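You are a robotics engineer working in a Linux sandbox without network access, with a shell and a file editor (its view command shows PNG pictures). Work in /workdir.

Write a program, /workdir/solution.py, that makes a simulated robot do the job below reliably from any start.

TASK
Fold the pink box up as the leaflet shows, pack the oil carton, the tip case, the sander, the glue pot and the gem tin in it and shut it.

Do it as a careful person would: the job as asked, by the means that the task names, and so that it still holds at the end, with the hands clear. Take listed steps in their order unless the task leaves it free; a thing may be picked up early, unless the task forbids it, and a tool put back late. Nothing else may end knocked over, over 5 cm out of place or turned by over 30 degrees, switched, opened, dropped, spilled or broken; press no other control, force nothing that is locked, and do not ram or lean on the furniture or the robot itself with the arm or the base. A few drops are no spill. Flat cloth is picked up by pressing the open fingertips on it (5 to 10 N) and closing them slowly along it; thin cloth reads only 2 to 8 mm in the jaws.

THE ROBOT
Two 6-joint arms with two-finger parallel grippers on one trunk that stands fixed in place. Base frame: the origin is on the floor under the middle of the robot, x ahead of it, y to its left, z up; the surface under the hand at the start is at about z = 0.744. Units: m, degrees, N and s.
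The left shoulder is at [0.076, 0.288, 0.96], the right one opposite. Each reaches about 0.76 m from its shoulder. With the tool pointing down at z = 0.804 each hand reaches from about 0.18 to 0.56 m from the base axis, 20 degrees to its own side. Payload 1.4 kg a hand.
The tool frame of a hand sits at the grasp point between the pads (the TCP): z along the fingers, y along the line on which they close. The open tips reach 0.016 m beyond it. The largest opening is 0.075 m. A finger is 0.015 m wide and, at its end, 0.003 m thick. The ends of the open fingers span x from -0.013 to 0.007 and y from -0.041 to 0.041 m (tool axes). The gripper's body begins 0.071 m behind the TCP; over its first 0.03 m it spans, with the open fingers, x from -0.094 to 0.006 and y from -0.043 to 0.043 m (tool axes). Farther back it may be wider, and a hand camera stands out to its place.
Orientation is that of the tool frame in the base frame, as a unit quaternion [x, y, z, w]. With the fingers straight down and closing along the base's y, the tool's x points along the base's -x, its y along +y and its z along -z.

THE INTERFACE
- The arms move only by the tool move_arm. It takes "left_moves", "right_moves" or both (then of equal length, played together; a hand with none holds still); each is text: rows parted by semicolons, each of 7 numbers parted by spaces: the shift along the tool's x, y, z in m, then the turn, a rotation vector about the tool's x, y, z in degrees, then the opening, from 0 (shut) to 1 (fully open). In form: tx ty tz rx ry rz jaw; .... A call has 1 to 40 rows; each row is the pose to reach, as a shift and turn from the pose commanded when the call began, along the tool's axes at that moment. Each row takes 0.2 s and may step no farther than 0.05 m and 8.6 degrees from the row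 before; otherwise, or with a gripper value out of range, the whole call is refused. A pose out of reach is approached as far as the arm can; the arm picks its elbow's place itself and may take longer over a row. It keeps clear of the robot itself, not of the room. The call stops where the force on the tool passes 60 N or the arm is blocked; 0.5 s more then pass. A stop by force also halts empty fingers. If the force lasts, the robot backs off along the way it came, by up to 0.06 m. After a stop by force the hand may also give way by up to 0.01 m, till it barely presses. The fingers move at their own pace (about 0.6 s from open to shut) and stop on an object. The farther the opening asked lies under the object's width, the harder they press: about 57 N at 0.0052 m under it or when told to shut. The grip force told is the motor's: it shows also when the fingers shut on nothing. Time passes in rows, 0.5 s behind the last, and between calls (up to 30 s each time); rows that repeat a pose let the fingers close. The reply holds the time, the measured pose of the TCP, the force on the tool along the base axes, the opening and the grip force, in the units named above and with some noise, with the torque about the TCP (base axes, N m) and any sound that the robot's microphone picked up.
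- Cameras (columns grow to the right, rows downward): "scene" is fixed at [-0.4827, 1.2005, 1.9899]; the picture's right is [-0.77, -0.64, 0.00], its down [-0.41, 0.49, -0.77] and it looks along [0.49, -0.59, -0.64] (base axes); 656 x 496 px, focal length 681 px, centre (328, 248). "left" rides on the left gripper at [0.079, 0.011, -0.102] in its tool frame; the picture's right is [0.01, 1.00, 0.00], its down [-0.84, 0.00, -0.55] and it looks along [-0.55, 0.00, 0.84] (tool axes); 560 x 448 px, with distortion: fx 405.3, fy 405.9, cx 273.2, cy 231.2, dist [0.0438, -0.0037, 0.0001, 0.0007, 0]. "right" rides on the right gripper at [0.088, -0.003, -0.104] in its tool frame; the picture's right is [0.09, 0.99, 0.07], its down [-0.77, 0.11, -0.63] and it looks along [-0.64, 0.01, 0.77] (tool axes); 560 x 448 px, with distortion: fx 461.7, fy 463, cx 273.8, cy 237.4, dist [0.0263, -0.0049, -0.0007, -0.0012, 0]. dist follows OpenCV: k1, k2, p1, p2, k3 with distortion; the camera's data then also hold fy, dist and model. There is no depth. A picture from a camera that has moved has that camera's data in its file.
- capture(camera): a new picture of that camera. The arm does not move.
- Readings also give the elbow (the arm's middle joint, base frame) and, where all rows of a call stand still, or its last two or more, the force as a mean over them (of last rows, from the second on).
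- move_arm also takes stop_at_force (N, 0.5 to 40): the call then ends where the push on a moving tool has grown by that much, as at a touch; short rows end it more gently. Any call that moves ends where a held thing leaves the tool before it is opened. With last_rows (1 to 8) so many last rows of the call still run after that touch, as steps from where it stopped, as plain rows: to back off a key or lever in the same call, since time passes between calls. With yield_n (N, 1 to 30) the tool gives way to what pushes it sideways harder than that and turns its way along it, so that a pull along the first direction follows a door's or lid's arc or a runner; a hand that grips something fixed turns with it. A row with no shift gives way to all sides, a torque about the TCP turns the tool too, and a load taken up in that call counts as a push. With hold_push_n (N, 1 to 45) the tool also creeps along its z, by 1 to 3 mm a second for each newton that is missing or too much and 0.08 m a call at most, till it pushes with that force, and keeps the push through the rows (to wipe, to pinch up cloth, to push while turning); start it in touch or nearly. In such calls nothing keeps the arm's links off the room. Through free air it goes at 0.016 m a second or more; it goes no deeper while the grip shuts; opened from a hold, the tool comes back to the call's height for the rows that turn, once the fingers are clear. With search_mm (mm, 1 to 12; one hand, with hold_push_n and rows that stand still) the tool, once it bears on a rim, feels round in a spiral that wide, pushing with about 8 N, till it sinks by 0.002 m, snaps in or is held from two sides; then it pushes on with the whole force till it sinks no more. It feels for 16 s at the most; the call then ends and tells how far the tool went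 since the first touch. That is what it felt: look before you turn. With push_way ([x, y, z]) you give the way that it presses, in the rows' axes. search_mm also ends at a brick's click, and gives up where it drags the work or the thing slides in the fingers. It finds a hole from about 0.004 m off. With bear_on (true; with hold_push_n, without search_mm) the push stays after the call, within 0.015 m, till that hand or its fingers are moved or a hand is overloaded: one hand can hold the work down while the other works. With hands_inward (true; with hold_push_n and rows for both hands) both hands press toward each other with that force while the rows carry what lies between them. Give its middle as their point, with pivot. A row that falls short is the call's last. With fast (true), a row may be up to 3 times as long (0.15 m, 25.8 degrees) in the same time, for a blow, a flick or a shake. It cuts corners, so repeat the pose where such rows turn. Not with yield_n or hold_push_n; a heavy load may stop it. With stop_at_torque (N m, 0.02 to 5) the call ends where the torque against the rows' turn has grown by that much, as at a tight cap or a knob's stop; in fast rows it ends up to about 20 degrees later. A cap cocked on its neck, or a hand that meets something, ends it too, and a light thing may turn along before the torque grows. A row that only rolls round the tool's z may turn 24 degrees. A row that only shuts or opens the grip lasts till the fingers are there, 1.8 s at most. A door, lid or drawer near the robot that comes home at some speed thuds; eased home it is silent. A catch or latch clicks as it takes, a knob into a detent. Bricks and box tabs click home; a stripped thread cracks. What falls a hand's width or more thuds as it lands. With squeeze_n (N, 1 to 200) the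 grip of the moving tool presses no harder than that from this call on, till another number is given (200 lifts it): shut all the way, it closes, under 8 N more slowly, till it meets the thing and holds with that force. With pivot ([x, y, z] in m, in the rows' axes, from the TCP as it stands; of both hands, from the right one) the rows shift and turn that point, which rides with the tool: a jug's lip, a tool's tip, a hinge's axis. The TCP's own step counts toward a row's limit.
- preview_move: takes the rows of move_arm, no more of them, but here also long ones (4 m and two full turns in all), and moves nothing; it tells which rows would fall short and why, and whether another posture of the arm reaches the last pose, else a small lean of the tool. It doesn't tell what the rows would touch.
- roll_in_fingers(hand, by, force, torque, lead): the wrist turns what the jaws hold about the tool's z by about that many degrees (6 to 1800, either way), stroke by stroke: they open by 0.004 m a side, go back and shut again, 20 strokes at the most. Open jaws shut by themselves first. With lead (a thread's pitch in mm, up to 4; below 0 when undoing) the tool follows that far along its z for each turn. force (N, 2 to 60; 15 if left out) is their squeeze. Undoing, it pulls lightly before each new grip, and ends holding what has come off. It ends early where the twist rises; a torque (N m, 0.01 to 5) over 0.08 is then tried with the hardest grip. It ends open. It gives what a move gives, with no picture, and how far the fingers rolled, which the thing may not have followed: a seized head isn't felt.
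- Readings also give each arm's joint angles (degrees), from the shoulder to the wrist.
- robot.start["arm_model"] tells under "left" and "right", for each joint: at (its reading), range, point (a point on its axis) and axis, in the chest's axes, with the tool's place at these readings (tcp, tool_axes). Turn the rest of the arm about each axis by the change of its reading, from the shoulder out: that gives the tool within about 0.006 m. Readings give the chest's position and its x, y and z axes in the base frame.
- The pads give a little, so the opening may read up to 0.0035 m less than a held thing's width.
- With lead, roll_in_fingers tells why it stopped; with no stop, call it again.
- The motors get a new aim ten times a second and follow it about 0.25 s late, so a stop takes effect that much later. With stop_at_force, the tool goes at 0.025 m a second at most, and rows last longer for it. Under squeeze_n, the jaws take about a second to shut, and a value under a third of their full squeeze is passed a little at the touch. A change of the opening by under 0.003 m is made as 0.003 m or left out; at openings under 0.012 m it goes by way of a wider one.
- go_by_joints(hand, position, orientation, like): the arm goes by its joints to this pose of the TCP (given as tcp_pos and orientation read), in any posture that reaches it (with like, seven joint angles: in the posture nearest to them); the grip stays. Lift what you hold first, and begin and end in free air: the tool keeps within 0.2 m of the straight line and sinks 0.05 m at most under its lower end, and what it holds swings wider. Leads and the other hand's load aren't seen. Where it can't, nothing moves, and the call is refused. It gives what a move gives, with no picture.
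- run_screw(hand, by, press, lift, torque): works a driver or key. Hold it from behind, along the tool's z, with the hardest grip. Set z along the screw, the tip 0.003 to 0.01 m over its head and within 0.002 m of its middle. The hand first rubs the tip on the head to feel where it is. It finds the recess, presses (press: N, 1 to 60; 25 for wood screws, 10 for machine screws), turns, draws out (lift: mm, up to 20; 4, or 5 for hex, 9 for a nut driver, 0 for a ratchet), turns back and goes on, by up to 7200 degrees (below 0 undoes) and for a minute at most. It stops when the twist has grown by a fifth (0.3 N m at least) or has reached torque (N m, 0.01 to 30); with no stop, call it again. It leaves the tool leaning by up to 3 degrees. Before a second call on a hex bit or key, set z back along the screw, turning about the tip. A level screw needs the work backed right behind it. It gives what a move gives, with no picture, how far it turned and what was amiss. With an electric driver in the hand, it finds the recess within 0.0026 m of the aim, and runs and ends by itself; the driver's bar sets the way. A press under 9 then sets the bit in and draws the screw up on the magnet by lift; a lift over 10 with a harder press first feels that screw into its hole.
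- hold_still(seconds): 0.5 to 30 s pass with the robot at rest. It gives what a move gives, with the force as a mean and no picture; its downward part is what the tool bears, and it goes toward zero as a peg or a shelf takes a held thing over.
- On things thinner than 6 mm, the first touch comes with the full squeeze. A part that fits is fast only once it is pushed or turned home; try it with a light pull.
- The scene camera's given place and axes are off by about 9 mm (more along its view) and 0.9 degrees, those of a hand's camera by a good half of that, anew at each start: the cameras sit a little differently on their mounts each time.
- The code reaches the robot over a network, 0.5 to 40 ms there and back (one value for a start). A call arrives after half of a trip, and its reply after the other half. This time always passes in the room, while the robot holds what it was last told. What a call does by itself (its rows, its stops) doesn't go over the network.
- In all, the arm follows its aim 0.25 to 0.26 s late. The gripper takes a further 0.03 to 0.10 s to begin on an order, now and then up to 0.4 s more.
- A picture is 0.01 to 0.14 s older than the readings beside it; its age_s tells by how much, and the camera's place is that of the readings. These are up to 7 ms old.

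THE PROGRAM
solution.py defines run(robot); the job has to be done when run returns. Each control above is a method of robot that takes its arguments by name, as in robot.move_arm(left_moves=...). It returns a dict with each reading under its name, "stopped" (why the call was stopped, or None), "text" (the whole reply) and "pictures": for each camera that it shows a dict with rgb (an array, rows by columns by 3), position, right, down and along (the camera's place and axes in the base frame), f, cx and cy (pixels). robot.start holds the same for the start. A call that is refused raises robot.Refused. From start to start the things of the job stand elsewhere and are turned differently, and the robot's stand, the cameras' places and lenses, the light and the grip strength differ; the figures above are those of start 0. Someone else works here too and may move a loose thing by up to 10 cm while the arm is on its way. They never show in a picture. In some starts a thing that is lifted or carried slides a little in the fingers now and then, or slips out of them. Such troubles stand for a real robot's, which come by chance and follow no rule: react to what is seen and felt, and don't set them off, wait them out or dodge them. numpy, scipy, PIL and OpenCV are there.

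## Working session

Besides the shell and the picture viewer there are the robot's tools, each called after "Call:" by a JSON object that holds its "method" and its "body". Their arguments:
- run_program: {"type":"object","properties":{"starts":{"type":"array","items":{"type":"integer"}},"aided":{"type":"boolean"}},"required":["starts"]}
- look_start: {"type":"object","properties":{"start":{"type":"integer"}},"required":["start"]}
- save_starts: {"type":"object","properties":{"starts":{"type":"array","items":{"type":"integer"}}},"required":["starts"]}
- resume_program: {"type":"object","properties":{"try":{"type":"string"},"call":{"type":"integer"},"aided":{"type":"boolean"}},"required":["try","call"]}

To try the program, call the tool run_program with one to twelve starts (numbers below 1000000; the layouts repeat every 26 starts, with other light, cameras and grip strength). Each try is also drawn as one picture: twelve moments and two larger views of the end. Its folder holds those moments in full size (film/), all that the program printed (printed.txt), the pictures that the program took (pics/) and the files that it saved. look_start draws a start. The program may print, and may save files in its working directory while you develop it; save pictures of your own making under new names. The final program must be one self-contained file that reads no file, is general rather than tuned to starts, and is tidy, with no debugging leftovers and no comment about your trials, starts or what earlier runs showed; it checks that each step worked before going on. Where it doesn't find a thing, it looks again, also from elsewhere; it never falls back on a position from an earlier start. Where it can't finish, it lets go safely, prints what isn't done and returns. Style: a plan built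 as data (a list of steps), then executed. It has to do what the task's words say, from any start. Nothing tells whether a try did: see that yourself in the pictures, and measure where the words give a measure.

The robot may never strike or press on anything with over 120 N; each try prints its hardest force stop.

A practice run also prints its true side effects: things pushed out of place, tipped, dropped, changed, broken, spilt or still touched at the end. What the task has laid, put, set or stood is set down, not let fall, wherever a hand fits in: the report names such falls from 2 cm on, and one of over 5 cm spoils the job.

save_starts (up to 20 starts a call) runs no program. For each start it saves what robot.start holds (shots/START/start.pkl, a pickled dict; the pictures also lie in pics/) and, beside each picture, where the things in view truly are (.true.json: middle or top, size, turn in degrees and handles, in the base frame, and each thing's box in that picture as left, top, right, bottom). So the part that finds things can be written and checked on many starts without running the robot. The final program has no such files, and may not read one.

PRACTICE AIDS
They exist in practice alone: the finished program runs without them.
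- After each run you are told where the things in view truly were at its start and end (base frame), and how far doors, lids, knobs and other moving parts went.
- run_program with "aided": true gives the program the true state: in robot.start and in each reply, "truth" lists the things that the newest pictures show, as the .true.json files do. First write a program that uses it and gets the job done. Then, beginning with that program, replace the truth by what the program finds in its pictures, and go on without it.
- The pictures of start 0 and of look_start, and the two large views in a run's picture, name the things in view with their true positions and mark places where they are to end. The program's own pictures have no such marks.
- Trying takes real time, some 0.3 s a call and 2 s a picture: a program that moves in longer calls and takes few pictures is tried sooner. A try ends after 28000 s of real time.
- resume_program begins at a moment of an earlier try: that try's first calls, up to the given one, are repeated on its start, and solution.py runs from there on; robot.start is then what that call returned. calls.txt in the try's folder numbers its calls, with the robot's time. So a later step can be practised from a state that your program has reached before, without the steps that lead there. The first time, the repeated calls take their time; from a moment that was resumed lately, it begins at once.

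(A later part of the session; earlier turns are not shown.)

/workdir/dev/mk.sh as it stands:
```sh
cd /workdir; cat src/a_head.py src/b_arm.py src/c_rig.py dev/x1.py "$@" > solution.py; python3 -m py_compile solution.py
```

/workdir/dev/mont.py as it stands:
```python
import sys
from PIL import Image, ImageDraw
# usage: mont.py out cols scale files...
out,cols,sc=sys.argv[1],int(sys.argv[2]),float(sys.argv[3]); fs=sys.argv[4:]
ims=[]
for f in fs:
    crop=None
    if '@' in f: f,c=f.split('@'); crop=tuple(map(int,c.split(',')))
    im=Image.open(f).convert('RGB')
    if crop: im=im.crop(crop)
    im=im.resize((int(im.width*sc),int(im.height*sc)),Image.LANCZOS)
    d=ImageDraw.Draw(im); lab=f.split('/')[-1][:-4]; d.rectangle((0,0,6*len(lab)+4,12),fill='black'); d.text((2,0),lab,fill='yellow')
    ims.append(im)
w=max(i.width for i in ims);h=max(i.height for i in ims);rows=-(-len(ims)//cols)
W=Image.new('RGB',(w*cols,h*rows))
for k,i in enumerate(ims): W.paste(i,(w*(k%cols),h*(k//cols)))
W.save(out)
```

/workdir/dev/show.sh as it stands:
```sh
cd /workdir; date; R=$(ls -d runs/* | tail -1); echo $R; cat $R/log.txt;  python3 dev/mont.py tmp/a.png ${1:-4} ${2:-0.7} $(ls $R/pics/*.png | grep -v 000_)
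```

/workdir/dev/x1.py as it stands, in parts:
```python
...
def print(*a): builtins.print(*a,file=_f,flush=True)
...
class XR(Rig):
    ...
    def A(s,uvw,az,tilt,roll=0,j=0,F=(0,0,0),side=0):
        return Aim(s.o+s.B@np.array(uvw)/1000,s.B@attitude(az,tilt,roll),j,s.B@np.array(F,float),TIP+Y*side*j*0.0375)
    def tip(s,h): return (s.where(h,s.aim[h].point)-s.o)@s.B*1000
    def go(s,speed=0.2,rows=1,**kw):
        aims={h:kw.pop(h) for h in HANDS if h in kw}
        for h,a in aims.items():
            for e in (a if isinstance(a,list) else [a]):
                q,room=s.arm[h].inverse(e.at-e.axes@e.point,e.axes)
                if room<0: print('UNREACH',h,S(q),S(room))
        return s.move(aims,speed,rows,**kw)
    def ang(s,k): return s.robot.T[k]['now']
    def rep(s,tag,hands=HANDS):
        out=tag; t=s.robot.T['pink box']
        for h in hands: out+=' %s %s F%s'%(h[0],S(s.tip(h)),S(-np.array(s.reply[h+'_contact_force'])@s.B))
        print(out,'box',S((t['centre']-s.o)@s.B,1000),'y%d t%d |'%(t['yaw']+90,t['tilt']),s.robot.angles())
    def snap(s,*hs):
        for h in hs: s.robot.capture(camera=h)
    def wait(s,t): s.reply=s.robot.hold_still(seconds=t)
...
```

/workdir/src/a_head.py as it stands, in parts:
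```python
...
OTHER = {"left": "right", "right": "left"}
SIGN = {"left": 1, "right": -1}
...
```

View /workdir/tmp/a.png

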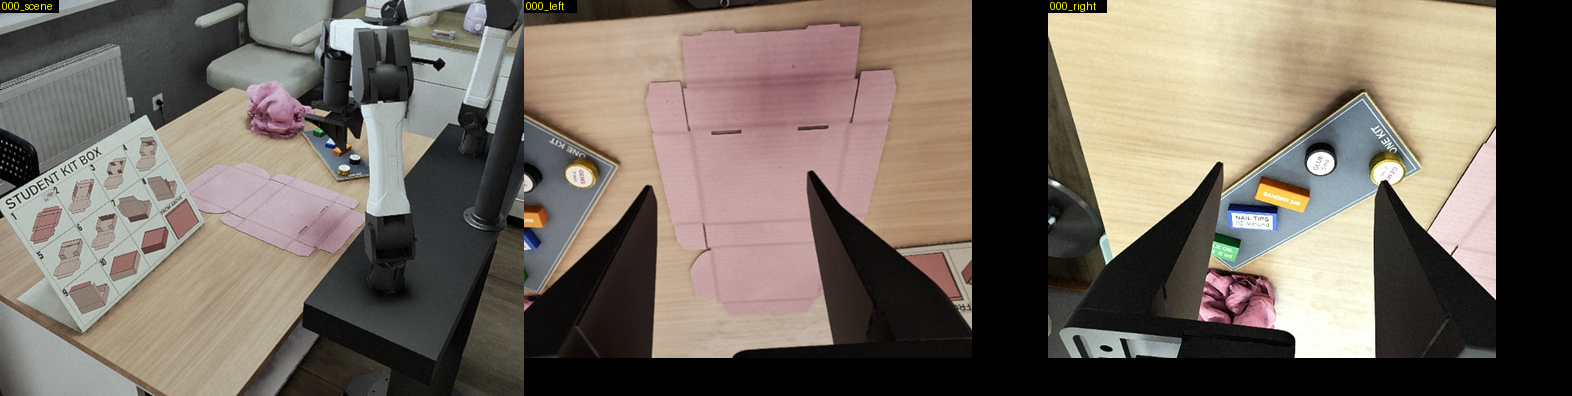

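```bash
cd /workdir && cat > dev/e5.py <<'EOF'
def lift(b,h,FH,tl=12):
    sg=SIGN[h]; o=OTHER[h]; hold=b.aim[o]
    def Q(v,w,fv=0,fw=0,t=tl,j=1): return b.A([0,sg*v,w],-90*sg,t,90*sg,j,[0,-sg*fv,fw],sg)
    def H(f): return replace(hold,force=b.B@[0,sg*f,-30])
    b.go(**{h:[Q(151,60),Q(151,15)]}); b.go(**{h:Q(151,0,0,-3)},speed=0.04); b.rep('down',[h]); w0=b.tip(h)[2]
    b.go(**{h:[Q(146,w0,1,-0.7),Q(142,w0,2.5,-0.7),Q(142,w0,5,-1.5),Q(142,w0,9,-2),Q(142,w0,FH,-2)],o:[H(0),H(0),H(2),H(5),H(FH-5)]},rows=3); b.rep('pushed'); v0=abs(b.tip(h)[1])
    for ths in ((10,20),(30,),(40,),(50,)):
        b.go(**{h:[Q(v0-48+48*np.cos(np.radians(th)),w0+48*np.sin(np.radians(th)),FH,2-th/15) for th in ths]},speed=0.05); b.rep('th%d'%ths[-1],[h])
    b.go(**{h:replace(b.aim[h],force=0*Z),o:H(0)})
    return Q
def run(robot):
    b=XR(robot); A=b.A
    b.go(right=A([0,-170,100],0,0,0),left=A([0,60,100],0,0))
    b.go(left=A([0,-10,20],-90,35,90)); b.rep('over')
    b.go(left=A([0,-10,2],-90,35,90,F=[0,0,-3]),speed=0.04); b.rep('touch')
    b.go(left=A(b.tip('left'),-90,35,90,F=[0,0,-30])); b.snap('right','scene'); b.rep('down')
    Q=lift(b,'right',14); h='right'
    b.snap('right')
    b.go(right=[Q(165,45,0,0,30)],speed=0.05); b.rep('off',[h])
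    if b.ang('RS')<10: return
    def C(th,r,ft=0):
        c,s=np.cos(np.radians(th)),np.sin(np.radians(th)); return Q(96.5+r*c+4*s,1.5+r*s-4*c,ft*s,ft*c,30,0)
    b.go(right=Q(155,6,0,0,30,0),rows=4); b.go(right=C(20,36),speed=0.05); b.rep('under',[h])
    for th in (50,70,90,105,120,135,150):
        b.go(right=C(th,36,5),speed=0.04); b.wait(0.6); b.rep('th%d'%th,[h])
        if th>=70:
            b.go(right=[C(th-20,36),C(th-50,36)],speed=0.06); b.rep('   back',[h])
            b.go(right=C(th-20,36),speed=0.06)
    b.go(right=[C(90,40),C(40,60)]); b.rep('off')
    for t in (2,10,30): b.wait(t); b.rep('wait',[])
    b.snap('scene','left','right')
EOF
bash dev/mk.sh dev/e5.py
```

```text
(no output)
```

Call:
{"method": "run_program", "body": {"starts": [15], "aided": true}}

```text
start 15: the program ran to its end; ended at 95 s after 51 calls; force stops 0; side effects: starter box is still touched; picture: runs/015_start15/film.png
truly, at the start (base frame, m): pink box middle [0.407, 0.054, 0.741], turned -92.0 degrees; oil carton middle [0.534, -0.373, 0.757], turned 80.0 degrees; pink box inside top [0.409, 0.054, 0.742], turned -92.0 degrees; tip case middle [0.472, -0.321, 0.756], turned 96.0 degrees; sander middle [0.426, -0.288, 0.757], turned 80.0 degrees; glue pot middle [0.368, -0.253, 0.757], turned 171.0 degrees; gem tin middle [0.367, -0.18, 0.758], turned -13.0 degrees; pink box wall top middle [0.279, 0.059, 0.741], turned to -0.0 degrees (shut 90.0, open 0.0); pink box inner wall middle [0.252, 0.06, 0.741], turned to 0.0 degrees (shut 90.0, open 0.0); pink box front wall middle [0.307, 0.058, 0.741], turned to -0.0 degrees (shut 90.0, open 0.0); pink box right front ear middle [0.301, -0.063, 0.741], turned to -0.0 degrees (shut 90.0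, open 0.0); kit goods board middle [0.444, -0.285, 0.744], turned -131.0 degrees; pink box right side middle [0.403, -0.066, 0.741], turned to 0.0 degrees (shut 90.0, open 0.0); pink box left front ear middle [0.309, 0.178, 0.741], turned to -0.0 degrees (shut 90.0, open 0.0); pink box left side middle [0.412, 0.175, 0.741], turned to 0.0 degrees (shut 90.0, open 0.0); pink box back wall middle [0.508, 0.051, 0.741], turned to -0.0 degrees (shut 90.0, open 0.0)
truly, at the end (base frame, m): pink box middle [0.407, 0.054, 0.741], turned -92.0 degrees; oil carton middle [0.534, -0.373, 0.757], turned 80.0 degrees; pink box inside top [0.409, 0.054, 0.742], turned -92.0 degrees; gem tin middle [0.367, -0.18, 0.758], turned -13.0 degrees; pink box right side middle [0.404, -0.049, 0.764], turned to 73.1 degrees (shut 90.0, open 0.0); pink box front wall middle [0.307, 0.058, 0.741], turned to -0.0 degrees (shut 90.0, open 0.0); pink box back wall middle [0.508, 0.051, 0.741], turned to 0.0 degrees (shut 90.0, open 0.0); pink box right front ear middle [0.301, -0.046, 0.763], turned to -1.3 degrees (shut 90.0, open 0.0); pink box left side middle [0.411, 0.175, 0.741], turned to 0.0 degrees (shut 90.0, open 0.0); pink box right back ear middle [0.504, -0.053, 0.763], turned to -1.3 degrees (shut 90.0, open 0.0); pink box wall top middle [0.279, 0.059, 0.741], turned to -0.0 degrees (shut 90.0, open 0.0); pink box left front ear middle [0.309, 0.178, 0.741], turned to 0.0 degrees (shut 90.0, open 0.0); pink box inner wall middle [0.252, 0.06, 0.741], turned to -0.0 degrees (shut 90.0, open 0.0); pink box left back ear middle [0.512, 0.171, 0.741], turned to 0.0 degrees (shut 90.0, open 0.0); kit goods board middle [0.444, -0.285, 0.744], turned -131.0 degrees; pink box lid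 middle [0.603, 0.048, 0.741], turned to -0.0 degrees (shut 90.0, open 0.0)
truly, parts that move: pink box wall top turns from 90 (shut) to 0 (open) degrees: -0 at the start, -0 to -0 on the way, -0 at the end; pink box inner wall turns from 90 (shut) to 0 (open) degrees: 0 at the start, 0 to 0 on the way, -0 at the end; pink box front wall turns from 90 (shut) to 0 (open) degrees: -0 at the start, -0 to -0 on the way, -0 at the end; pink box right front ear turns from 90 (shut) to 0 (open) degrees: -0 at the start, -1.8 to -0 on the way, -1.3 at the end; pink box right side turns from 90 (shut) to 0 (open) degrees: 0 at the start, 0 to 135.3 on the way, 73.1 at the end; pink box left front ear turns from 90 (shut) to 0 (open) degrees: -0 at the start, -0 to -0 on the way, 0 at the end; pink box left side turns from 90 (shut) to 0 (open) degrees: 0 at the start, 0 to 0 on the way, 0 at the end; pink box back wall turns from 90 (shut) to 0 (open) degrees: -0 at the start, -0 to -0 on the way, 0 at the end
```

```bash
cd /workdir && bash dev/show.sh 3 0.7
```

```text
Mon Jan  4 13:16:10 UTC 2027
runs/015_start15
over l -1,-9,19 F6,-2,-4 r 0,-171,99 F2,0,1 box 0,0,1 y-2 t0 | 
touch l -4,-6,2 F0,-1,-6 r 0,-171,99 F3,2,0 box 0,0,1 y-2 t0 | 
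down l -7,-2,-5 F-4,3,-26 r 0,-171,99 F2,1,0 box 0,0,1 y-2 t0 | 
down r -3,-153,0 F-0,1,-8 box 0,0,1 y-2 t0 | 
pushed l -7,-7,-3 F1,-7,-24 r -4,-136,3 F-6,8,-2 box 0,0,1 y-2 t0 | 
th20 r -5,-134,15 F-0,14,4 box 0,0,1 y-2 t0 | RS=14
th30 r -4,-132,22 F-0,15,1 box 0,0,1 y-2 t0 | RS=23
th40 r -4,-117,41 F1,13,-2 box 0,0,1 y-2 t0 | RS=53
th50 r 0,-52,57 F6,6,-0 box 0,0,1 y-2 t0 | RS=45
off r -1,-165,46 F-6,-2,2 box 0,0,1 y-2 t0 | RS=44
under r -1,-132,9 F4,2,-3 box 0,0,1 y-2 t0 | RS=44
th50 r 1,-109,37 F-3,0,2 box 0,0,1 y-2 t0 | RS=70
th70 r 0,-103,39 F-1,3,3 box 0,0,1 y-2 t0 | RS=78
   back r -3,-133,8 F-0,-1,-1 box 0,0,1 y-2 t0 | RS=45
th90 r -2,-97,39 F2,4,2 box 0,0,1 y-2 t0 | RS=89
   back r -1,-128,20 F-7,-2,2 box 0,0,1 y-2 t0 | RS=46
th105 r -2,-91,36 F2,6,-1 box 0,0,1 y-2 t0 | RS=98
   back r -1,-122,26 F-2,-0,0 box 0,0,1 y-2 t0 | RS=55
th120 r -2,-85,32 F2,6,-2 box 0,0,1 y-2 t0 | RS=112
   back r -2,-115,32 F-2,-3,-0 box 0,0,1 y-2 t0 | RS=65
th135 r -3,-81,25 F-0,4,-3 box 0,0,1 y-2 t0 | RS=126
   back r -3,-107,34 F-3,-1,2 box 0,0,1 y-2 t0 | RS=75
th150 r -3,-81,19 F3,8,-7 box 0,0,1 y-2 t0 | RS=135 RFE=-2 RBE=-2
   back r -3,-100,33 F-4,-1,2 box 0,0,1 y-2 t0 | RS=88
off l -8,-2,-5 F-4,1,-26 r -1,-145,37 F-4,-2,2 box 0,0,1 y-2 t0 | RS=73
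wait box 0,0,1 y-2 t0 | RS=73
wait box 0,0,1 y-2 t0 | RS=73
wait box 0,0,1 y-2 t0 | RS=73
```

```bash
cd /workdir && tail -8 runs/015_start15/calls.txt
cat > dev/e6.py <<'EOF'
def run(robot):
    b=XR(robot); A=b.A; h='right'; sg=-1
    b.go(left=A([0,-10,40],-90,35,90)); b.rep('over')
    b.go(left=A([0,20,2],-90,35,90,F=[0,0,-3]),speed=0.04); b.rep('touch')
    b.go(left=A(b.tip('left'),-90,35,90,F=[0,-5,-25])); b.snap('right','scene'); b.rep('down')
    def Q(v,w,fv=0,fw=0,t=30,j=0): return b.A([0,sg*v,w],-90*sg,t,90*sg,j,[0,-sg*fv,fw],sg)
    def C(th,r,ft=0):
        c,s=np.cos(np.radians(th)),np.sin(np.radians(th)); return Q(96.5+r*c+4*s,1.5+r*s-4*c,ft*s,ft*c,30,0)
    b.go(right=C(50,36))
    for th,f,t in ((150,5,0.5),(150,5,5),(150,5,30),(160,15,0.5),(170,25,0.5)):
        b.go(right=[C(80,36),C(110,36,4),C(130,36,5),C(th,36,f)],speed=0.06); b.wait(t); b.rep('th%d t%d'%(th,t),[h])
        if th==170: b.snap('right','scene')
        b.go(right=[C(120,36),C(90,38),C(50,40)],speed=0.06); b.rep('   back',[h])
    b.snap('scene','left','right')
EOF
bash dev/mk.sh dev/e6.py
```

```text
44 50.0 s move_arm
45 51.1 s move_arm
46 53.6 s hold_still
47 64.1 s hold_still
48 94.7 s hold_still
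49 94.7 s capture
50 94.7 s capture
51 94.7 s capture
```

Call:
{"method": "resume_program", "body": {"try": "015_start15", "call": 46, "aided": true}}

```text
start 15: the program ran to its end; ended at 121 s after 26 calls; force stops 0; side effects: starter box is still touched; picture: runs/016_start15/film.png
truly, at the start (base frame, m): pink box middle [0.407, 0.054, 0.741], turned -92.0 degrees; oil carton middle [0.534, -0.373, 0.757], turned 80.0 degrees; pink box inside top [0.409, 0.054, 0.742], turned -92.0 degrees; tip case middle [0.472, -0.321, 0.756], turned 96.0 degrees; sander middle [0.426, -0.288, 0.757], turned 80.0 degrees; glue pot middle [0.368, -0.253, 0.757], turned 171.0 degrees; gem tin middle [0.367, -0.18, 0.758], turned -13.0 degrees; pink box wall top middle [0.279, 0.059, 0.741], turned to -0.0 degrees (shut 90.0, open 0.0); pink box inner wall middle [0.252, 0.06, 0.741], turned to 0.0 degrees (shut 90.0, open 0.0); pink box front wall middle [0.307, 0.058, 0.741], turned to -0.0 degrees (shut 90.0, open 0.0); pink box right front ear middle [0.301, -0.063, 0.741], turned to -0.0 degrees (shut 90.0, open 0.0); kit goods board middle [0.444, -0.285, 0.744], turned -131.0 degrees; pink box right side middle [0.403, -0.066, 0.741], turned to 0.0 degrees (shut 90.0, open 0.0); pink box left front ear middle [0.309, 0.178, 0.741], turned to -0.0 degrees (shut 90.0, open 0.0); pink box left side middle [0.412, 0.175, 0.741], turned to 0.0 degrees (shut 90.0, open 0.0); pink box back wall middle [0.508, 0.051, 0.741], turned to -0.0 degrees (shut 90.0, open 0.0)
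truly, at the end (base frame, m): pink box middle [0.407, 0.068, 0.741], turned -93.0 degrees; pink box inside top [0.409, 0.068, 0.742], turned -93.0 degrees; sander middle [0.426, -0.288, 0.757], turned 80.0 degrees; gem tin middle [0.367, -0.18, 0.758], turned -13.0 degrees; pink box right side middle [0.402, -0.036, 0.764], turned to 73.1 degrees (shut 90.0, open 0.0); pink box front wall middle [0.306, 0.072, 0.741], turned to 0.1 degrees (shut 90.0, open 0.0); pink box right back ear middle [0.502, -0.041, 0.763], turned to -1.3 degrees (shut 90.0, open 0.0); pink box back wall middle [0.508, 0.063, 0.741], turned to 0.0 degrees (shut 90.0, open 0.0); pink box right front ear middle [0.3, -0.032, 0.763], turned to -1.3 degrees (shut 90.0, open 0.0); pink box left side middle [0.412, 0.188, 0.741], turned to 0.1 degrees (shut 90.0, open 0.0); pink box wall top middle [0.279, 0.073, 0.741], turned to -0.0 degrees (shut 90.0, open 0.0); pink box left front ear middle [0.31, 0.193, 0.741], turned to 0.1 degrees (shut 90.0, open 0.0); pink box inner wall middle [0.252, 0.075, 0.741], turned to -0.0 degrees (shut 90.0, open 0.0); pink box left back ear middle [0.512, 0.184, 0.741], turned to 0.0 degrees (shut 90.0, open 0.0); pink box lid middle [0.603, 0.059, 0.741], turned to 0.0 degrees (shut 90.0, open 0.0); pink box right lid wing middle [0.601, -0.051, 0.741], turned to 0.0 degrees (shut 90.0, open 0.0)
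truly, parts that move: pink box wall top turns from 90 (shut) to 0 (open) degrees: -0 at the start, -0 to -0 on the way, -0 at the end; pink box inner wall turns from 90 (shut) to 0 (open) degrees: 0 at the start, 0 to 0 on the way, -0 at the end; pink box front wall turns from 90 (shut) to 0 (open) degrees: -0 at the start, -0 to 0.1 on the way, 0.1 at the end; pink box right front ear turns from 90 (shut) to 0 (open) degrees: -0 at the start, -1.8 to -0 on the way, -1.3 at the end; pink box right side turns from 90 (shut) to 0 (open) degrees: 0 at the start, 0 to 135.3 on the way, 73.1 at the end; pink box left front ear turns from 90 (shut) to 0 (open) degrees: -0 at the start, -0 to 0.1 on the way, 0.1 at the end; pink box left side turns from 90 (shut) to 0 (open) degrees: 0 at the start, 0 to 0.1 on the way, 0.1 at the end; pink box back wall turns from 90 (shut) to 0 (open) degrees: -0 at the start, -0 to -0 on the way, 0 at the end
```

```bash
cd /workdir && bash dev/show.sh 4 0.7
```

```text
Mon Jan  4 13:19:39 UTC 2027
runs/016_start15
over l -7,-2,-0 F-1,2,-12 r -2,-145,36 F-2,-2,2 box -0,2,1 y-2 t0 | RS=73
touch l -7,13,-5 F-1,10,-24 r -2,-145,36 F-1,-0,1 box 1,12,1 y-2 t0 | RS=73
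  !! stopped in row 5 (left hand): the arm was blocked; the commanded pose is now the measured one
down l -11,3,4 F6,-1,-3 r -2,-145,36 F-0,-1,0 box -1,11,1 y-2 t0 | RS=73
th150 t0 r -2,-83,12 F3,7,-3 box -1,13,1 y-2 t0 | RS=93
   back r 0,-126,30 F0,-1,-2 box -1,13,1 y-3 t0 | RS=73
th150 t5 r -1,-80,15 F1,5,-3 box -1,13,1 y-3 t0 | RS=108
   back r 0,-125,30 F-2,-2,5 box -1,13,1 y-3 t0 | RS=73
th150 t30 r -2,-80,14 F2,6,-4 box -1,14,1 y-3 t0 | RS=104
   back r -0,-126,31 F-9,-4,3 box -1,14,1 y-3 t0 | RS=73
th160 t0 r -2,-83,3 F1,7,-14 box -1,14,1 y-3 t0 | RS=83
   back r 0,-126,31 F-2,-1,1 box -0,14,1 y-3 t0 | RS=73
th170 t0 r -5,-85,0 F2,8,-26 box -0,14,1 y-3 t0 | RS=82
   back r 0,-126,30 F-2,-1,-1 box -0,14,1 y-3 t0 | RS=73
```

View /workdir/tmp/a.png

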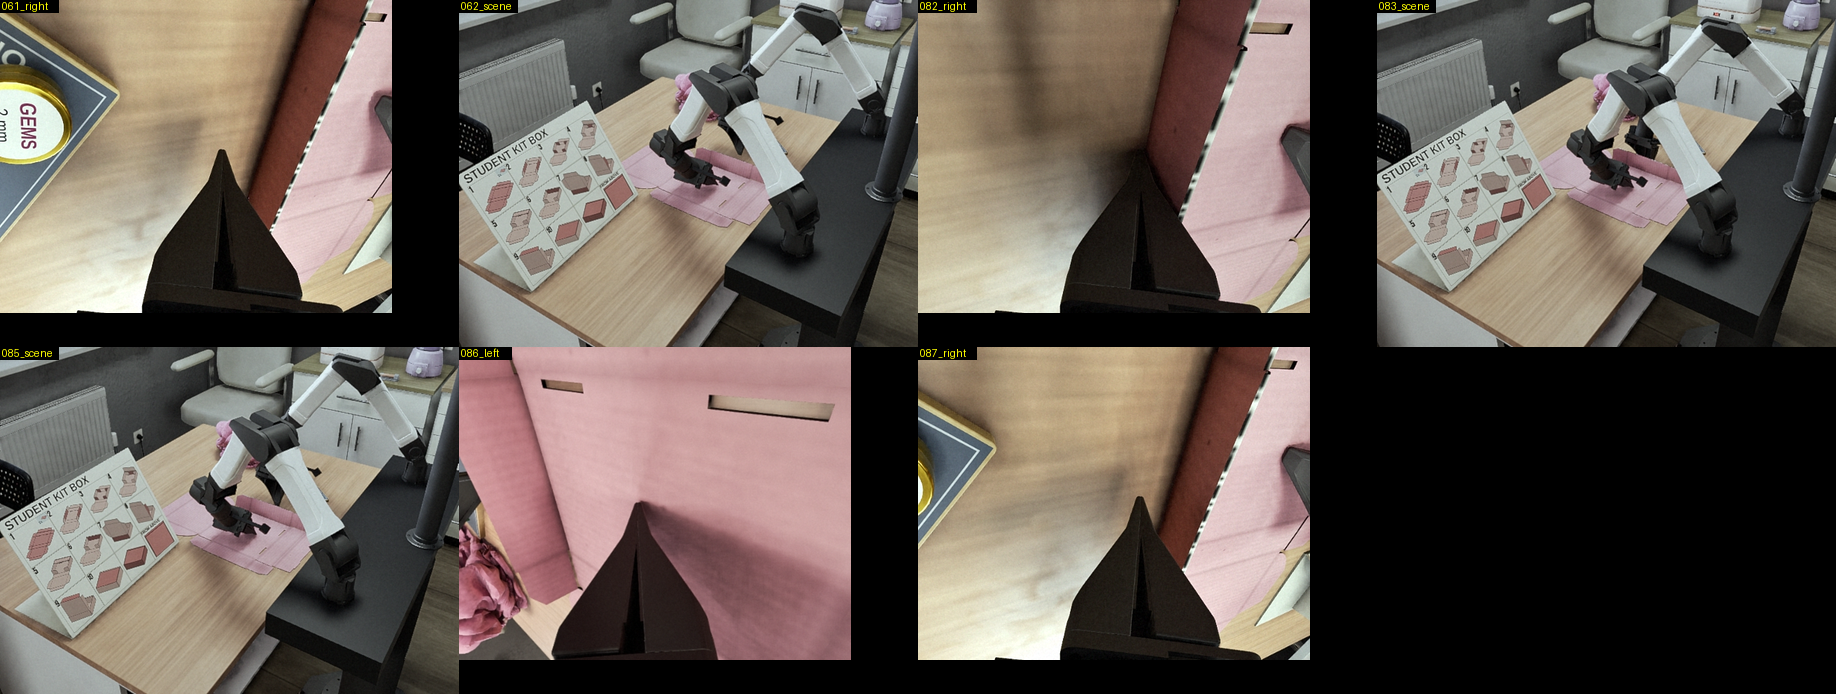

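```bash
cd /workdir && python3 - <<'EOF'
s=open('dev/e5.py').read()
i=s.index("    b.go(right=Q(155,6")
s=s[:i]+'''    b.go(right=C(35,38),speed=0.08); b.rep('under',[h])
    for th,f,t in ((100,5,0.5),(100,5,10),(100,5,0.5),(125,5,0.5),(125,5,10),(150,5,0.5),(160,10,0.5),(175,20,0.5),(175,20,5)):
        b.go(right=[C(a,38,5) for a in (70,90,110,130,150) if a<th]+[C(th,38,f)],speed=0.06); b.wait(t); b.rep('th%d t%d'%(th,t),[h])
        if th==175: b.snap('right')
        b.go(right=[C(a,40) for a in (150,120,90,60,35) if a<th],speed=0.08); b.rep('   back',[h])
    b.snap('scene','left','right')
'''
open('dev/e6.py','w').write(s)
EOF
bash dev/mk.sh dev/e6.py
```

```text
(no output)
```

Call:
{"method": "run_program", "body": {"starts": [15], "aided": true}}

```text
start 15: the program ran to its end; ended at 91 s after 49 calls; force stops 0; side effects: starter box is still touched; starter box right side is still touched; picture: runs/017_start15/film.png
truly, at the start (base frame, m): pink box middle [0.407, 0.054, 0.741], turned -92.0 degrees; oil carton middle [0.534, -0.373, 0.757], turned 80.0 degrees; pink box inside top [0.409, 0.054, 0.742], turned -92.0 degrees; tip case middle [0.472, -0.321, 0.756], turned 96.0 degrees; sander middle [0.426, -0.288, 0.757], turned 80.0 degrees; glue pot middle [0.368, -0.253, 0.757], turned 171.0 degrees; gem tin middle [0.367, -0.18, 0.758], turned -13.0 degrees; pink box wall top middle [0.279, 0.059, 0.741], turned to -0.0 degrees (shut 90.0, open 0.0); pink box inner wall middle [0.252, 0.06, 0.741], turned to 0.0 degrees (shut 90.0, open 0.0); pink box front wall middle [0.307, 0.058, 0.741], turned to -0.0 degrees (shut 90.0, open 0.0); pink box right front ear middle [0.301, -0.063, 0.741], turned to -0.0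 degrees (shut 90.0, open 0.0); kit goods board middle [0.444, -0.285, 0.744], turned -131.0 degrees; pink box right side middle [0.403, -0.066, 0.741], turned to 0.0 degrees (shut 90.0, open 0.0); pink box left front ear middle [0.309, 0.178, 0.741], turned to -0.0 degrees (shut 90.0, open 0.0); pink box left side middle [0.412, 0.175, 0.741], turned to 0.0 degrees (shut 90.0, open 0.0); pink box back wall middle [0.508, 0.051, 0.741], turned to -0.0 degrees (shut 90.0, open 0.0)
truly, at the end (base frame, m): pink box middle [0.407, 0.054, 0.741], turned -92.0 degrees; pink box inside top [0.409, 0.054, 0.742], turned -92.0 degrees; gem tin middle [0.367, -0.18, 0.758], turned -13.0 degrees; pink box right side middle [0.403, -0.064, 0.751], turned to 25.9 degrees (shut 90.0, open 0.0); pink box front wall middle [0.306, 0.058, 0.741], turned to -0.0 degrees (shut 90.0, open 0.0); pink box right front ear middle [0.301, -0.06, 0.751], turned to 0.0 degrees (shut 90.0, open 0.0); pink box right back ear middle [0.503, -0.067, 0.751], turned to 0.0 degrees (shut 90.0, open 0.0); pink box back wall middle [0.508, 0.051, 0.741], turned to 0.0 degrees (shut 90.0, open 0.0); pink box left side middle [0.411, 0.175, 0.741], turned to 0.0 degrees (shut 90.0, open 0.0); pink box wall top middle [0.279, 0.059, 0.741], turned to -0.0 degrees (shut 90.0, open 0.0); pink box left front ear middle [0.309, 0.178, 0.741], turned to -0.0 degrees (shut 90.0, open 0.0); pink box inner wall middle [0.252, 0.06, 0.741], turned to -0.0 degrees (shut 90.0, open 0.0); pink box left back ear middle [0.512, 0.171, 0.741], turned to 0.0 degrees (shut 90.0, open 0.0); pink box lid middle [0.603, 0.048, 0.741], turned to -0.0 degrees (shut 90.0, open 0.0); pink box right lid wing middle [0.603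, -0.063, 0.741], turned to 0.0 degrees (shut 90.0, open 0.0); kit goods board middle [0.444, -0.285, 0.744], turned -131.0 degrees
truly, parts that move: pink box wall top turns from 90 (shut) to 0 (open) degrees: -0 at the start, -0 to -0 on the way, -0 at the end; pink box inner wall turns from 90 (shut) to 0 (open) degrees: 0 at the start, 0 to 0 on the way, -0 at the end; pink box front wall turns from 90 (shut) to 0 (open) degrees: -0 at the start, -0 to -0 on the way, -0 at the end; pink box right front ear turns from 90 (shut) to 0 (open) degrees: -0 at the start, -0 to -0 on the way, 0 at the end; pink box right side turns from 90 (shut) to 0 (open) degrees: 0 at the start, 0 to 74.9 on the way, 25.9 at the end; pink box left front ear turns from 90 (shut) to 0 (open) degrees: -0 at the start, -0 to -0 on the way, -0 at the end; pink box left side turns from 90 (shut) to 0 (open) degrees: 0 at the start, 0 to 0 on the way, 0 at the end; pink box back wall turns from 90 (shut) to 0 (open) degrees: -0 at the start, -0 to -0 on the way, 0 at the end
```

```bash
cd /workdir && bash dev/show.sh 3 0.7
```

```text
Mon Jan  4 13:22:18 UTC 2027
runs/017_start15
over l -1,-9,18 F1,-1,-3 r 0,-170,98 F2,1,1 box 0,0,1 y-2 t0 | 
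touch l -5,-7,2 F3,-1,-6 r 0,-170,98 F2,1,1 box 0,0,1 y-2 t0 | 
down l -8,-2,-5 F2,1,-28 r 0,-171,98 F1,1,-0 box 0,0,1 y-2 t0 | 
down r -4,-153,0 F-0,0,-7 box 0,0,1 y-2 t0 | 
pushed l -7,-7,-3 F-1,-6,-26 r -5,-136,2 F6,16,-4 box 0,0,1 y-2 t0 | 
th20 r -4,-134,14 F0,14,3 box 0,0,1 y-2 t0 | RS=13
th30 r -4,-131,22 F2,15,1 box 0,0,1 y-2 t0 | RS=24
th40 r -4,-123,35 F4,15,-4 box 0,0,1 y-2 t0 | RS=43
th50 r -4,-103,49 F-0,10,-2 box 0,0,1 y-2 t0 | RS=75
off r -1,-166,45 F-5,-2,1 box 0,0,1 y-2 t0 | RS=43
under r -2,-139,21 F0,4,-6 box 0,0,1 y-2 t0 | RS=19
th100 t0 r -1,-76,46 F1,1,-1 box 0,0,1 y-2 t0 | RS=47
   back r -1,-127,23 F-0,-2,-3 box 0,0,1 y-2 t0 | RS=26
th100 t10 r -0,-74,48 F2,1,-0 box 0,0,1 y-2 t0 | RS=35
   back r -1,-128,23 F6,-0,-2 box 0,0,1 y-2 t0 | RS=26
th100 t0 r -1,-75,48 F2,1,-1 box 0,0,1 y-2 t0 | RS=35
   back r -2,-128,23 F2,-2,-3 box 0,0,1 y-2 t0 | RS=25
th125 t0 r -3,-67,33 F2,1,-1 box 0,0,1 y-2 t0 | RS=35
   back r -2,-128,24 F-0,-1,-3 box 0,0,1 y-2 t0 | RS=27
th125 t10 r -1,-66,34 F2,1,0 box 0,0,1 y-2 t0 | RS=35
   back r -1,-128,24 F-2,-2,-2 box 0,0,1 y-2 t0 | RS=26
th150 t0 r -5,-65,13 F2,1,-1 box 0,0,1 y-2 t0 | RS=35
   back r -1,-128,24 F-2,-1,-3 box 0,0,1 y-2 t0 | RS=26
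th160 t0 r -6,-67,7 F2,3,-7 box 0,0,1 y-2 t0 | RS=35
   back r -2,-127,24 F5,1,-3 box 0,0,1 y-2 t0 | RS=27
th175 t0 r -6,-70,3 F3,4,-21 box 0,0,1 y-2 t0 | RS=35
   back r -1,-128,24 F7,2,-4 box 0,0,1 y-2 t0 | RS=26
th175 t5 r -6,-70,3 F1,3,-20 box 0,0,1 y-2 t0 | RS=35
   back r -0,-129,24 F-1,-1,-3 box 0,0,1 y-2 t0 | RS=26
```

```bash
cd /workdir && sed -i "s/b.go(right=C(35,38),speed=0.08); b.rep('under'/b.go(right=[Q(160,8,0,0,30,0),Q(155,6,0,0,30,0),C(20,38)],speed=0.08,rows=3); b.rep('under'/; s/(150,120,90,60,35)/(150,120,90,60,25)/" dev/e6.py && bash dev/mk.sh dev/e6.py
```

```text
(no output)
```

Call:
{"method": "run_program", "body": {"starts": [15], "aided": true}}

```text
start 15: the program ran to its end; ended at 94 s after 49 calls; force stops 0; side effects: starter box is still touched; picture: runs/018_start15/film.png
truly, at the start (base frame, m): pink box middle [0.407, 0.054, 0.741], turned -92.0 degrees; oil carton middle [0.534, -0.373, 0.757], turned 80.0 degrees; pink box inside top [0.409, 0.054, 0.742], turned -92.0 degrees; tip case middle [0.472, -0.321, 0.756], turned 96.0 degrees; sander middle [0.426, -0.288, 0.757], turned 80.0 degrees; glue pot middle [0.368, -0.253, 0.757], turned 171.0 degrees; gem tin middle [0.367, -0.18, 0.758], turned -13.0 degrees; pink box wall top middle [0.279, 0.059, 0.741], turned to -0.0 degrees (shut 90.0, open 0.0); pink box inner wall middle [0.252, 0.06, 0.741], turned to 0.0 degrees (shut 90.0, open 0.0); pink box front wall middle [0.307, 0.058, 0.741], turned to -0.0 degrees (shut 90.0, open 0.0); pink box right front ear middle [0.301, -0.063, 0.741], turned to -0.0 degrees (shut 90.0, open 0.0); kit goods board middle [0.444, -0.285, 0.744], turned -131.0 degrees; pink box right side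 middle [0.403, -0.066, 0.741], turned to 0.0 degrees (shut 90.0, open 0.0); pink box left front ear middle [0.309, 0.178, 0.741], turned to -0.0 degrees (shut 90.0, open 0.0); pink box left side middle [0.412, 0.175, 0.741], turned to 0.0 degrees (shut 90.0, open 0.0); pink box back wall middle [0.508, 0.051, 0.741], turned to -0.0 degrees (shut 90.0, open 0.0)
truly, at the end (base frame, m): pink box middle [0.407, 0.055, 0.741], turned -92.0 degrees; pink box inside top [0.409, 0.054, 0.742], turned -92.0 degrees; gem tin middle [0.367, -0.18, 0.758], turned -13.0 degrees; pink box right side middle [0.404, -0.039, 0.765], turned to 95.9 degrees (shut 90.0, open 0.0); pink box right front ear middle [0.309, -0.057, 0.767], turned to -44.5 degrees (shut 90.0, open 0.0); pink box front wall middle [0.306, 0.058, 0.741], turned to -0.0 degrees (shut 90.0, open 0.0); pink box right back ear middle [0.496, -0.061, 0.766], turned to -44.5 degrees (shut 90.0, open 0.0); pink box back wall middle [0.508, 0.051, 0.741], turned to 0.0 degrees (shut 90.0, open 0.0); pink box left side middle [0.411, 0.175, 0.741], turned to 0.0 degrees (shut 90.0, open 0.0); pink box wall top middle [0.279, 0.059, 0.741], turned to -0.0 degrees (shut 90.0, open 0.0); pink box left front ear middle [0.309, 0.179, 0.741], turned to -0.0 degrees (shut 90.0, open 0.0); pink box inner wall middle [0.252, 0.06, 0.741], turned to -0.0 degrees (shut 90.0, open 0.0); pink box left back ear middle [0.511, 0.171, 0.741], turned to 0.0 degrees (shut 90.0, open 0.0); pink box lid middle [0.603, 0.048, 0.741], turned to -0.0 degrees (shut 90.0, open 0.0); kit goods board middle [0.444, -0.285, 0.744], turned -131.0 degrees; pink box right lid wing middle [0.603, -0.063, 0.741], turned to 0.0 degrees (shut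 90.0, open 0.0)
truly, parts that move: pink box wall top turns from 90 (shut) to 0 (open) degrees: -0 at the start, -0 to -0 on the way, -0 at the end; pink box inner wall turns from 90 (shut) to 0 (open) degrees: 0 at the start, 0 to 0 on the way, -0 at the end; pink box front wall turns from 90 (shut) to 0 (open) degrees: -0 at the start, -0 to -0 on the way, -0 at the end; pink box right front ear turns from 90 (shut) to 0 (open) degrees: -0 at the start, -78.9 to -0 on the way, -44.5 at the end; pink box right side turns from 90 (shut) to 0 (open) degrees: 0 at the start, 0 to 161.5 on the way, 95.9 at the end; pink box left front ear turns from 90 (shut) to 0 (open) degrees: -0 at the start, -0 to -0 on the way, -0 at the end; pink box left side turns from 90 (shut) to 0 (open) degrees: 0 at the start, 0 to 0 on the way, 0 at the end; pink box back wall turns from 90 (shut) to 0 (open) degrees: -0 at the start, -0 to -0 on the way, 0 at the end
```

```bash
cd /workdir && bash dev/show.sh 3 0.7
```

```text
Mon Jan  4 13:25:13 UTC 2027
runs/018_start15
over l -1,-9,18 F1,-1,-3 r 0,-170,98 F2,1,1 box 0,0,1 y-2 t0 | 
touch l -5,-7,1 F8,-3,-8 r 0,-171,98 F2,1,1 box 0,0,1 y-2 t0 | 
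down l -9,-3,-5 F-4,1,-28 r 0,-171,98 F1,2,0 box 0,0,1 y-2 t0 | 
down r -4,-153,0 F4,2,-7 box 0,0,1 y-2 t0 | 
pushed l -7,-7,-3 F-1,-7,-28 r -6,-136,2 F8,18,-5 box 0,0,1 y-2 t0 | 
th20 r -6,-134,14 F-0,14,3 box 0,0,1 y-2 t0 | RS=13
th30 r -5,-132,22 F-4,13,4 box 0,0,1 y-2 t0 | RS=24
th40 r -5,-122,36 F-7,10,-4 box 0,0,1 y-2 t0 | RS=45
th50 r -3,-71,53 F1,3,-1 box 0,0,1 y-2 t0 | RS=82
off r -1,-166,45 F-5,-3,3 box 0,0,1 y-2 t0 | RS=42
under r -1,-134,9 F6,3,-2 box 0,0,1 y-2 t0 | RS=42
th100 t0 r -1,-92,38 F1,5,-0 box 0,0,1 y-2 t0 | RS=97
   back r -1,-136,14 F2,-0,-3 box 0,0,1 y-2 t0 | RS=50
th100 t10 r -1,-90,39 F3,4,-1 box 0,0,1 y-2 t0 | RS=100
   back r -2,-135,14 F-1,-0,-0 box 0,0,1 y-2 t0 | RS=58
th100 t0 r 0,-88,41 F1,4,-1 box 0,0,1 y-2 t0 | RS=103
   back r -1,-136,13 F-4,-2,1 box 0,0,1 y-2 t0 | RS=59
th125 t0 r -0,-74,35 F1,5,-3 box 0,0,1 y-2 t0 | RS=127
   back r -1,-134,13 F1,-0,-2 box 0,0,1 y-2 t0 | RS=67
th125 t10 r 1,-70,37 F0,3,-2 box 0,0,1 y-2 t0 | RS=131
   back r -2,-135,13 F-0,0,-5 box 0,0,1 y-2 t0 | RS=78
th150 t0 r 1,-65,33 F3,5,-8 box 0,0,1 y-2 t0 | RS=139 RFE=-9 RBE=-9
   back r -1,-135,13 F-1,-1,-1 box 0,0,1 y-2 t0 | RS=80
th160 t0 r 1,-61,28 F3,5,-14 box 0,0,1 y-2 t0 | RS=146 RFE=-27 RBE=-27
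   back r -2,-135,13 F0,-1,-2 box 0,0,1 y-2 t0 | RS=84 RFE=-10 RBE=-10
th175 t0 r 1,-56,17 F-0,2,-22 box 0,0,1 y-2 t0 | RS=161 RFE=-78 RBE=-78
   back r -1,-136,15 F-0,-0,-1 box 0,0,1 y-2 t0 | RS=90 RFE=-38 RBE=-38
th175 t5 r 0,-56,17 F3,3,-24 box -0,1,1 y-2 t0 | RS=162 RFE=-79 RBE=-79
   back r -2,-134,14 F0,-1,-1 box -0,1,1 y-2 t0 | RS=96 RFE=-44 RBE=-44
```

```bash
cd /workdir
sed -n 1,60p dev/lib0.py; python3 - <<'EOF'
import json,glob
for s in (0,13,17):
    n=set()
    for f in glob.glob(f'shots/{s}/pics/*.true.json'):
        d=json.load(open(f)); n|={t['name'] for t in d if 'pink' not in t['name']}
    print(n)
EOF
```

```text
import numpy as np, cv2, json, pickle, time
from scipy.spatial.transform import Rotation as Rot, Slerp
from PIL import Image
np.set_printoptions(precision=4, suppress=True, linewidth=200)
DOWN = np.array([[-1.,0,0],[0,1,0],[0,0,-1]])
def rot(axis, deg):
    a = {'x':[1,0,0],'y':[0,1,0],'z':[0,0,1]}.get(axis) if isinstance(axis,str) else axis
    a = np.asarray(a,float)
    return Rot.from_rotvec(a/np.linalg.norm(a)*np.radians(deg)).as_matrix()
class Bot:
    def __init__(s, robot):
        s.r = robot; s.last = robot.start
        s.cmd = {h:[np.array(s.last[h+'_tcp_pos']), Rot.from_quat(s.last[h+'_orientation']).as_matrix(), min(1,s.last[h+'_gripper_width']/0.075)] for h in ('left','right')}
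    def pose(s,h):
        return np.array(s.last[h+'_tcp_pos']), Rot.from_quat(s.last[h+'_orientation']).as_matrix()
    def move(s, step=0.04, ang=8, nmin=1, **kw):
        tg = {h:kw.pop(h) for h in ('left','right') if h in kw}
        n = nmin
        for h,(p,R,j) in tg.items():
            p0,R0,j0 = s.cmd[h]
            n = max(n, int(np.ceil(np.linalg.norm(np.array(p)-p0)/step)), int(np.ceil(np.degrees(Rot.from_matrix(R0.T@R).magnitude())/ang)))
        paths = {}
        for h,(p,R,j) in tg.items():
            p0,R0,j0 = s.cmd[h]; rv = Rot.from_matrix(R0.T@R).as_rotvec()
            paths[h] = [(p0+(np.array(p)-p0)*k/n, R0@Rot.from_rotvec(rv*k/n).as_matrix(), j) for k in range(1,n+1)]
        return s.play(paths, **kw)
    def play(s, paths, **kw):
        n = len(next(iter(paths.values())))
        for i in range(0,n,40):
            a = {}
            for h,P in paths.items():
                p0,R0,_ = s.cmd[h]
                a[h+'_moves'] = '; '.join(' '.join('%.5f'%v for v in [*(R0.T@(p-p0)), *np.degrees(Rot.from_matrix(R0.T@R).as_rotvec()), j]) for p,R,j in P[i:i+40])
            s.last = s.r.move_arm(**a, **kw)
            for h,P in paths.items(): s.cmd[h] = list(P[i:i+40][-1])
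            ex=[l for l in s.last['text'].split('\n') if l.split(':')[0] not in s.r.start and 'joints allow' not in l and 'stops so far' not in l]
            if ex: print('  !!',*ex)
            for h in paths:
                if h+' hand out of reach' in s.last['text']: s.cmd[h][:2] = s.pose(h)
            if s.last['stopped']:
                print('STOPPED', s.last['stopped'])
                for h in paths: s.cmd[h][:2] = s.pose(h)
                break
        return s.lastTraceback (most recent call last):
  File "<stdin>", line 5, in <module>
TypeError: string indices must be integers, not 'str'
```

```bash
cd /workdir && cat dev/cam0.py dev/fit0.py; python3 - <<'EOF'
import json,glob
for s in (0,13,17):
    n=set()
    for f in glob.glob(f'shots/{s}/pics/*.true.json'):
        d=json.load(open(f)); n|={t['name'] for t in d['things'] if 'pink' not in t['name']}
    print(n)
EOF
```

```text
class Cam:
    def __init__(s,pic):
        s.rgb=pic['rgb']; s.p=np.array(pic['position'],float)
        s.R=Rot.from_matrix(np.array([pic['right'],pic['down'],pic['along']]).T).as_matrix()
        s.K=np.array([[pic['f'],0,pic['cx']],[0,pic.get('fy',pic['f']),pic['cy']],[0,0,1.]]); s.d=np.array(pic.get('dist',np.zeros(5)),float)
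    def proj(s,P):
        c=(np.asarray(P)-s.p)@s.R; z=np.maximum(c[...,2],1e-3); x=c[...,0]/z; y=c[...,1]/z
        r2=np.minimum(x*x+y*y,2); k1,k2,p1,p2,k3=s.d; g=1+r2*(k1+r2*(k2+r2*k3))
        return np.stack([s.K[0,0]*(x*g+2*p1*x*y+p2*(r2+2*x*x))+s.K[0,2], s.K[1,1]*(y*g+p1*(r2+2*y*y)+2*p2*x*y)+s.K[1,2]],-1)
    def ray(s,px):
        n=cv2.undistortPoints(np.asarray(px,float).reshape(-1,1,2),s.K,s.d).reshape(-1,2)
        return np.c_[n,np.ones(len(n))]@s.R.T
    def on(s,px,z):
        r=s.ray(px); return s.p+r*((z-s.p[2])/r[:,2])[:,None]
def boxframe(truth):
    t=[t for t in truth if t['name']=='pink box'][0]
    return np.array(t['centre']),rot('z',t['yaw']+90)
def rectify(cam,o,B,res=0.0005,z=0.0015,U=(-0.21,0.33),V=(-0.17,0.17)):
    u,v=np.meshgrid(np.arange(*U,res),np.arange(V[1],V[0],-res))
    px=cam.proj(np.stack([u,v,0*u+z],-1)@B.T+o).astype(np.float32)
    return cv2.remap(cam.rgb,px[...,0],px[...,1],cv2.INTER_CUBIC)
from scipy.optimize import least_squares
from scipy.ndimage import map_coordinates
HALF=[(-179,0),(-179,37),(-182,39),(-182,68),(-179,70),(-179,93),(-131,93),(-131,98.5),(-131,134),(-116,143),(-76,143),(-73,145),(73,145),(76,143),(113,143),(127.5,134),(127.5,98.5),(128,94),(135,107),(150,119),(170,128),(256,128),(268,92),(268,84),(306,74),(306,0)]
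SLOT=[(-73.5,36),(-68.5,36),(-68.5,71),(-73.5,71),(-73.5,36)]
def edge_pts(half=None,slot=None,step=4):
    P=[];N=[];I=[];k=0
    for line in (half or HALF,slot or SLOT):
        for a,b in zip(line[:-1],line[1:]):
            a=np.array(a,float);b=np.array(b,float);L=np.linalg.norm(b-a);k+=1
            if L<4.5: continue
            n=max(1,int(L/step)); t=(np.arange(n)+.5)/n; d=(b-a)/L
            for sg in (1,-1):
                P+=list((a+np.outer(t,b-a))*[1,sg]); N+=[np.array([-d[1],d[0]*sg])]*n; I+=[(k-1,x) for x in t]
    P=np.array(P);N=np.array(N)
    return np.c_[P,np.full(len(P),1.5)]/1000,np.c_[N,np.zeros(len(N))],np.array(I)
def pink(rgb):
    f=rgb.astype(np.float32); return cv2.GaussianBlur((f[...,0]+f[...,2])/2-f[...,1],(0,0),0.8)
def fingers(rgb):
    m=(cv2.GaussianBlur(rgb,(0,0),1).max(2)<95).astype(np.uint8)
    return cv2.dilate(cv2.morphologyEx(m,cv2.MORPH_OPEN,np.ones((11,11))),np.ones((13,13)))
def fit(cam,o,B,E=None):
    P,N,I=E or edge_pts(); P=P@B.T+o; N=N@B.T; F=pink(cam.rgb); M=fingers(cam.rgb); H,W=F.shape
    p0,R0=cam.p.copy(),cam.R.copy(); x=np.zeros(6)
    def setx(x): cam.p=p0+x[:3]; cam.R=Rot.from_rotvec(x[3:]).as_matrix()@R0
    for rad in (40,30,20,12,8,5,4,4):
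        a=cam.proj(P); t=cam.proj(P+np.cross([0,0,1],N)*1e-3)-a; n=np.c_[t[:,1],-t[:,0]]; n/=np.linalg.norm(n,axis=1)[:,None]+1e-9
        n*=np.sign(np.sum(n*(cam.proj(P+N*1e-3)-a),1))[:,None]
        ok=(a[:,0]>4)&(a[:,0]<W-5)&(a[:,1]>4)&(a[:,1]<H-5)&(((P-cam.p)@cam.R)[:,2]>0.02)
        s=np.arange(-rad,rad+.1,.5); S=a[:,None]+n[:,None]*s[None,:,None]
        f=map_coordinates(F,[S[...,1],S[...,0]],order=1,mode='nearest'); m=map_coordinates(M,[S[...,1],S[...,0]],order=0,cval=1)
        g=np.zeros_like(f); g[:,3:-3]=f[:,:-6]-f[:,6:]; g[m>0]=0
        k=np.argmax(g*np.exp(-.5*(s/rad)**2),1); ok&=g[np.arange(len(k)),k]>9
        tgt=(a+n*s[k][:,None])[ok]
        def res(x):
            setx(x); return np.r_[np.sum((cam.proj(P[ok])-tgt)*n[ok],1),x[:3]/0.02,x[3:]/0.1]
        r=least_squares(res,x,loss='cauchy',f_scale=rad/5,x_scale=[.01]*3+[.03]*3); x=r.x; e=res(x)[:-6]
    on=cam.on(tgt,P[0,2])
    return x,e,I[ok],np.sum((on-P[ok])*N[ok],1)*1000,(on-o)@B*1000
def draw(cam,o,B):
    im=cam.rgb.copy()
    for a in cam.proj(edge_pts()[0]@B.T+o):
        if np.abs(a).max()<2000: cv2.circle(im,tuple(np.round(a).astype(int)),1,(0,0,255),-1)
    return im
{'glue pot', 'tip case', 'sander', 'kit goods board', 'gem tin', 'oil carton'}
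{'glue pot', 'tip case', 'sander', 'gem tin', 'oil carton'}
{'glue pot', 'tip case', 'sander', 'kit goods board', 'gem tin', 'oil carton'}
```

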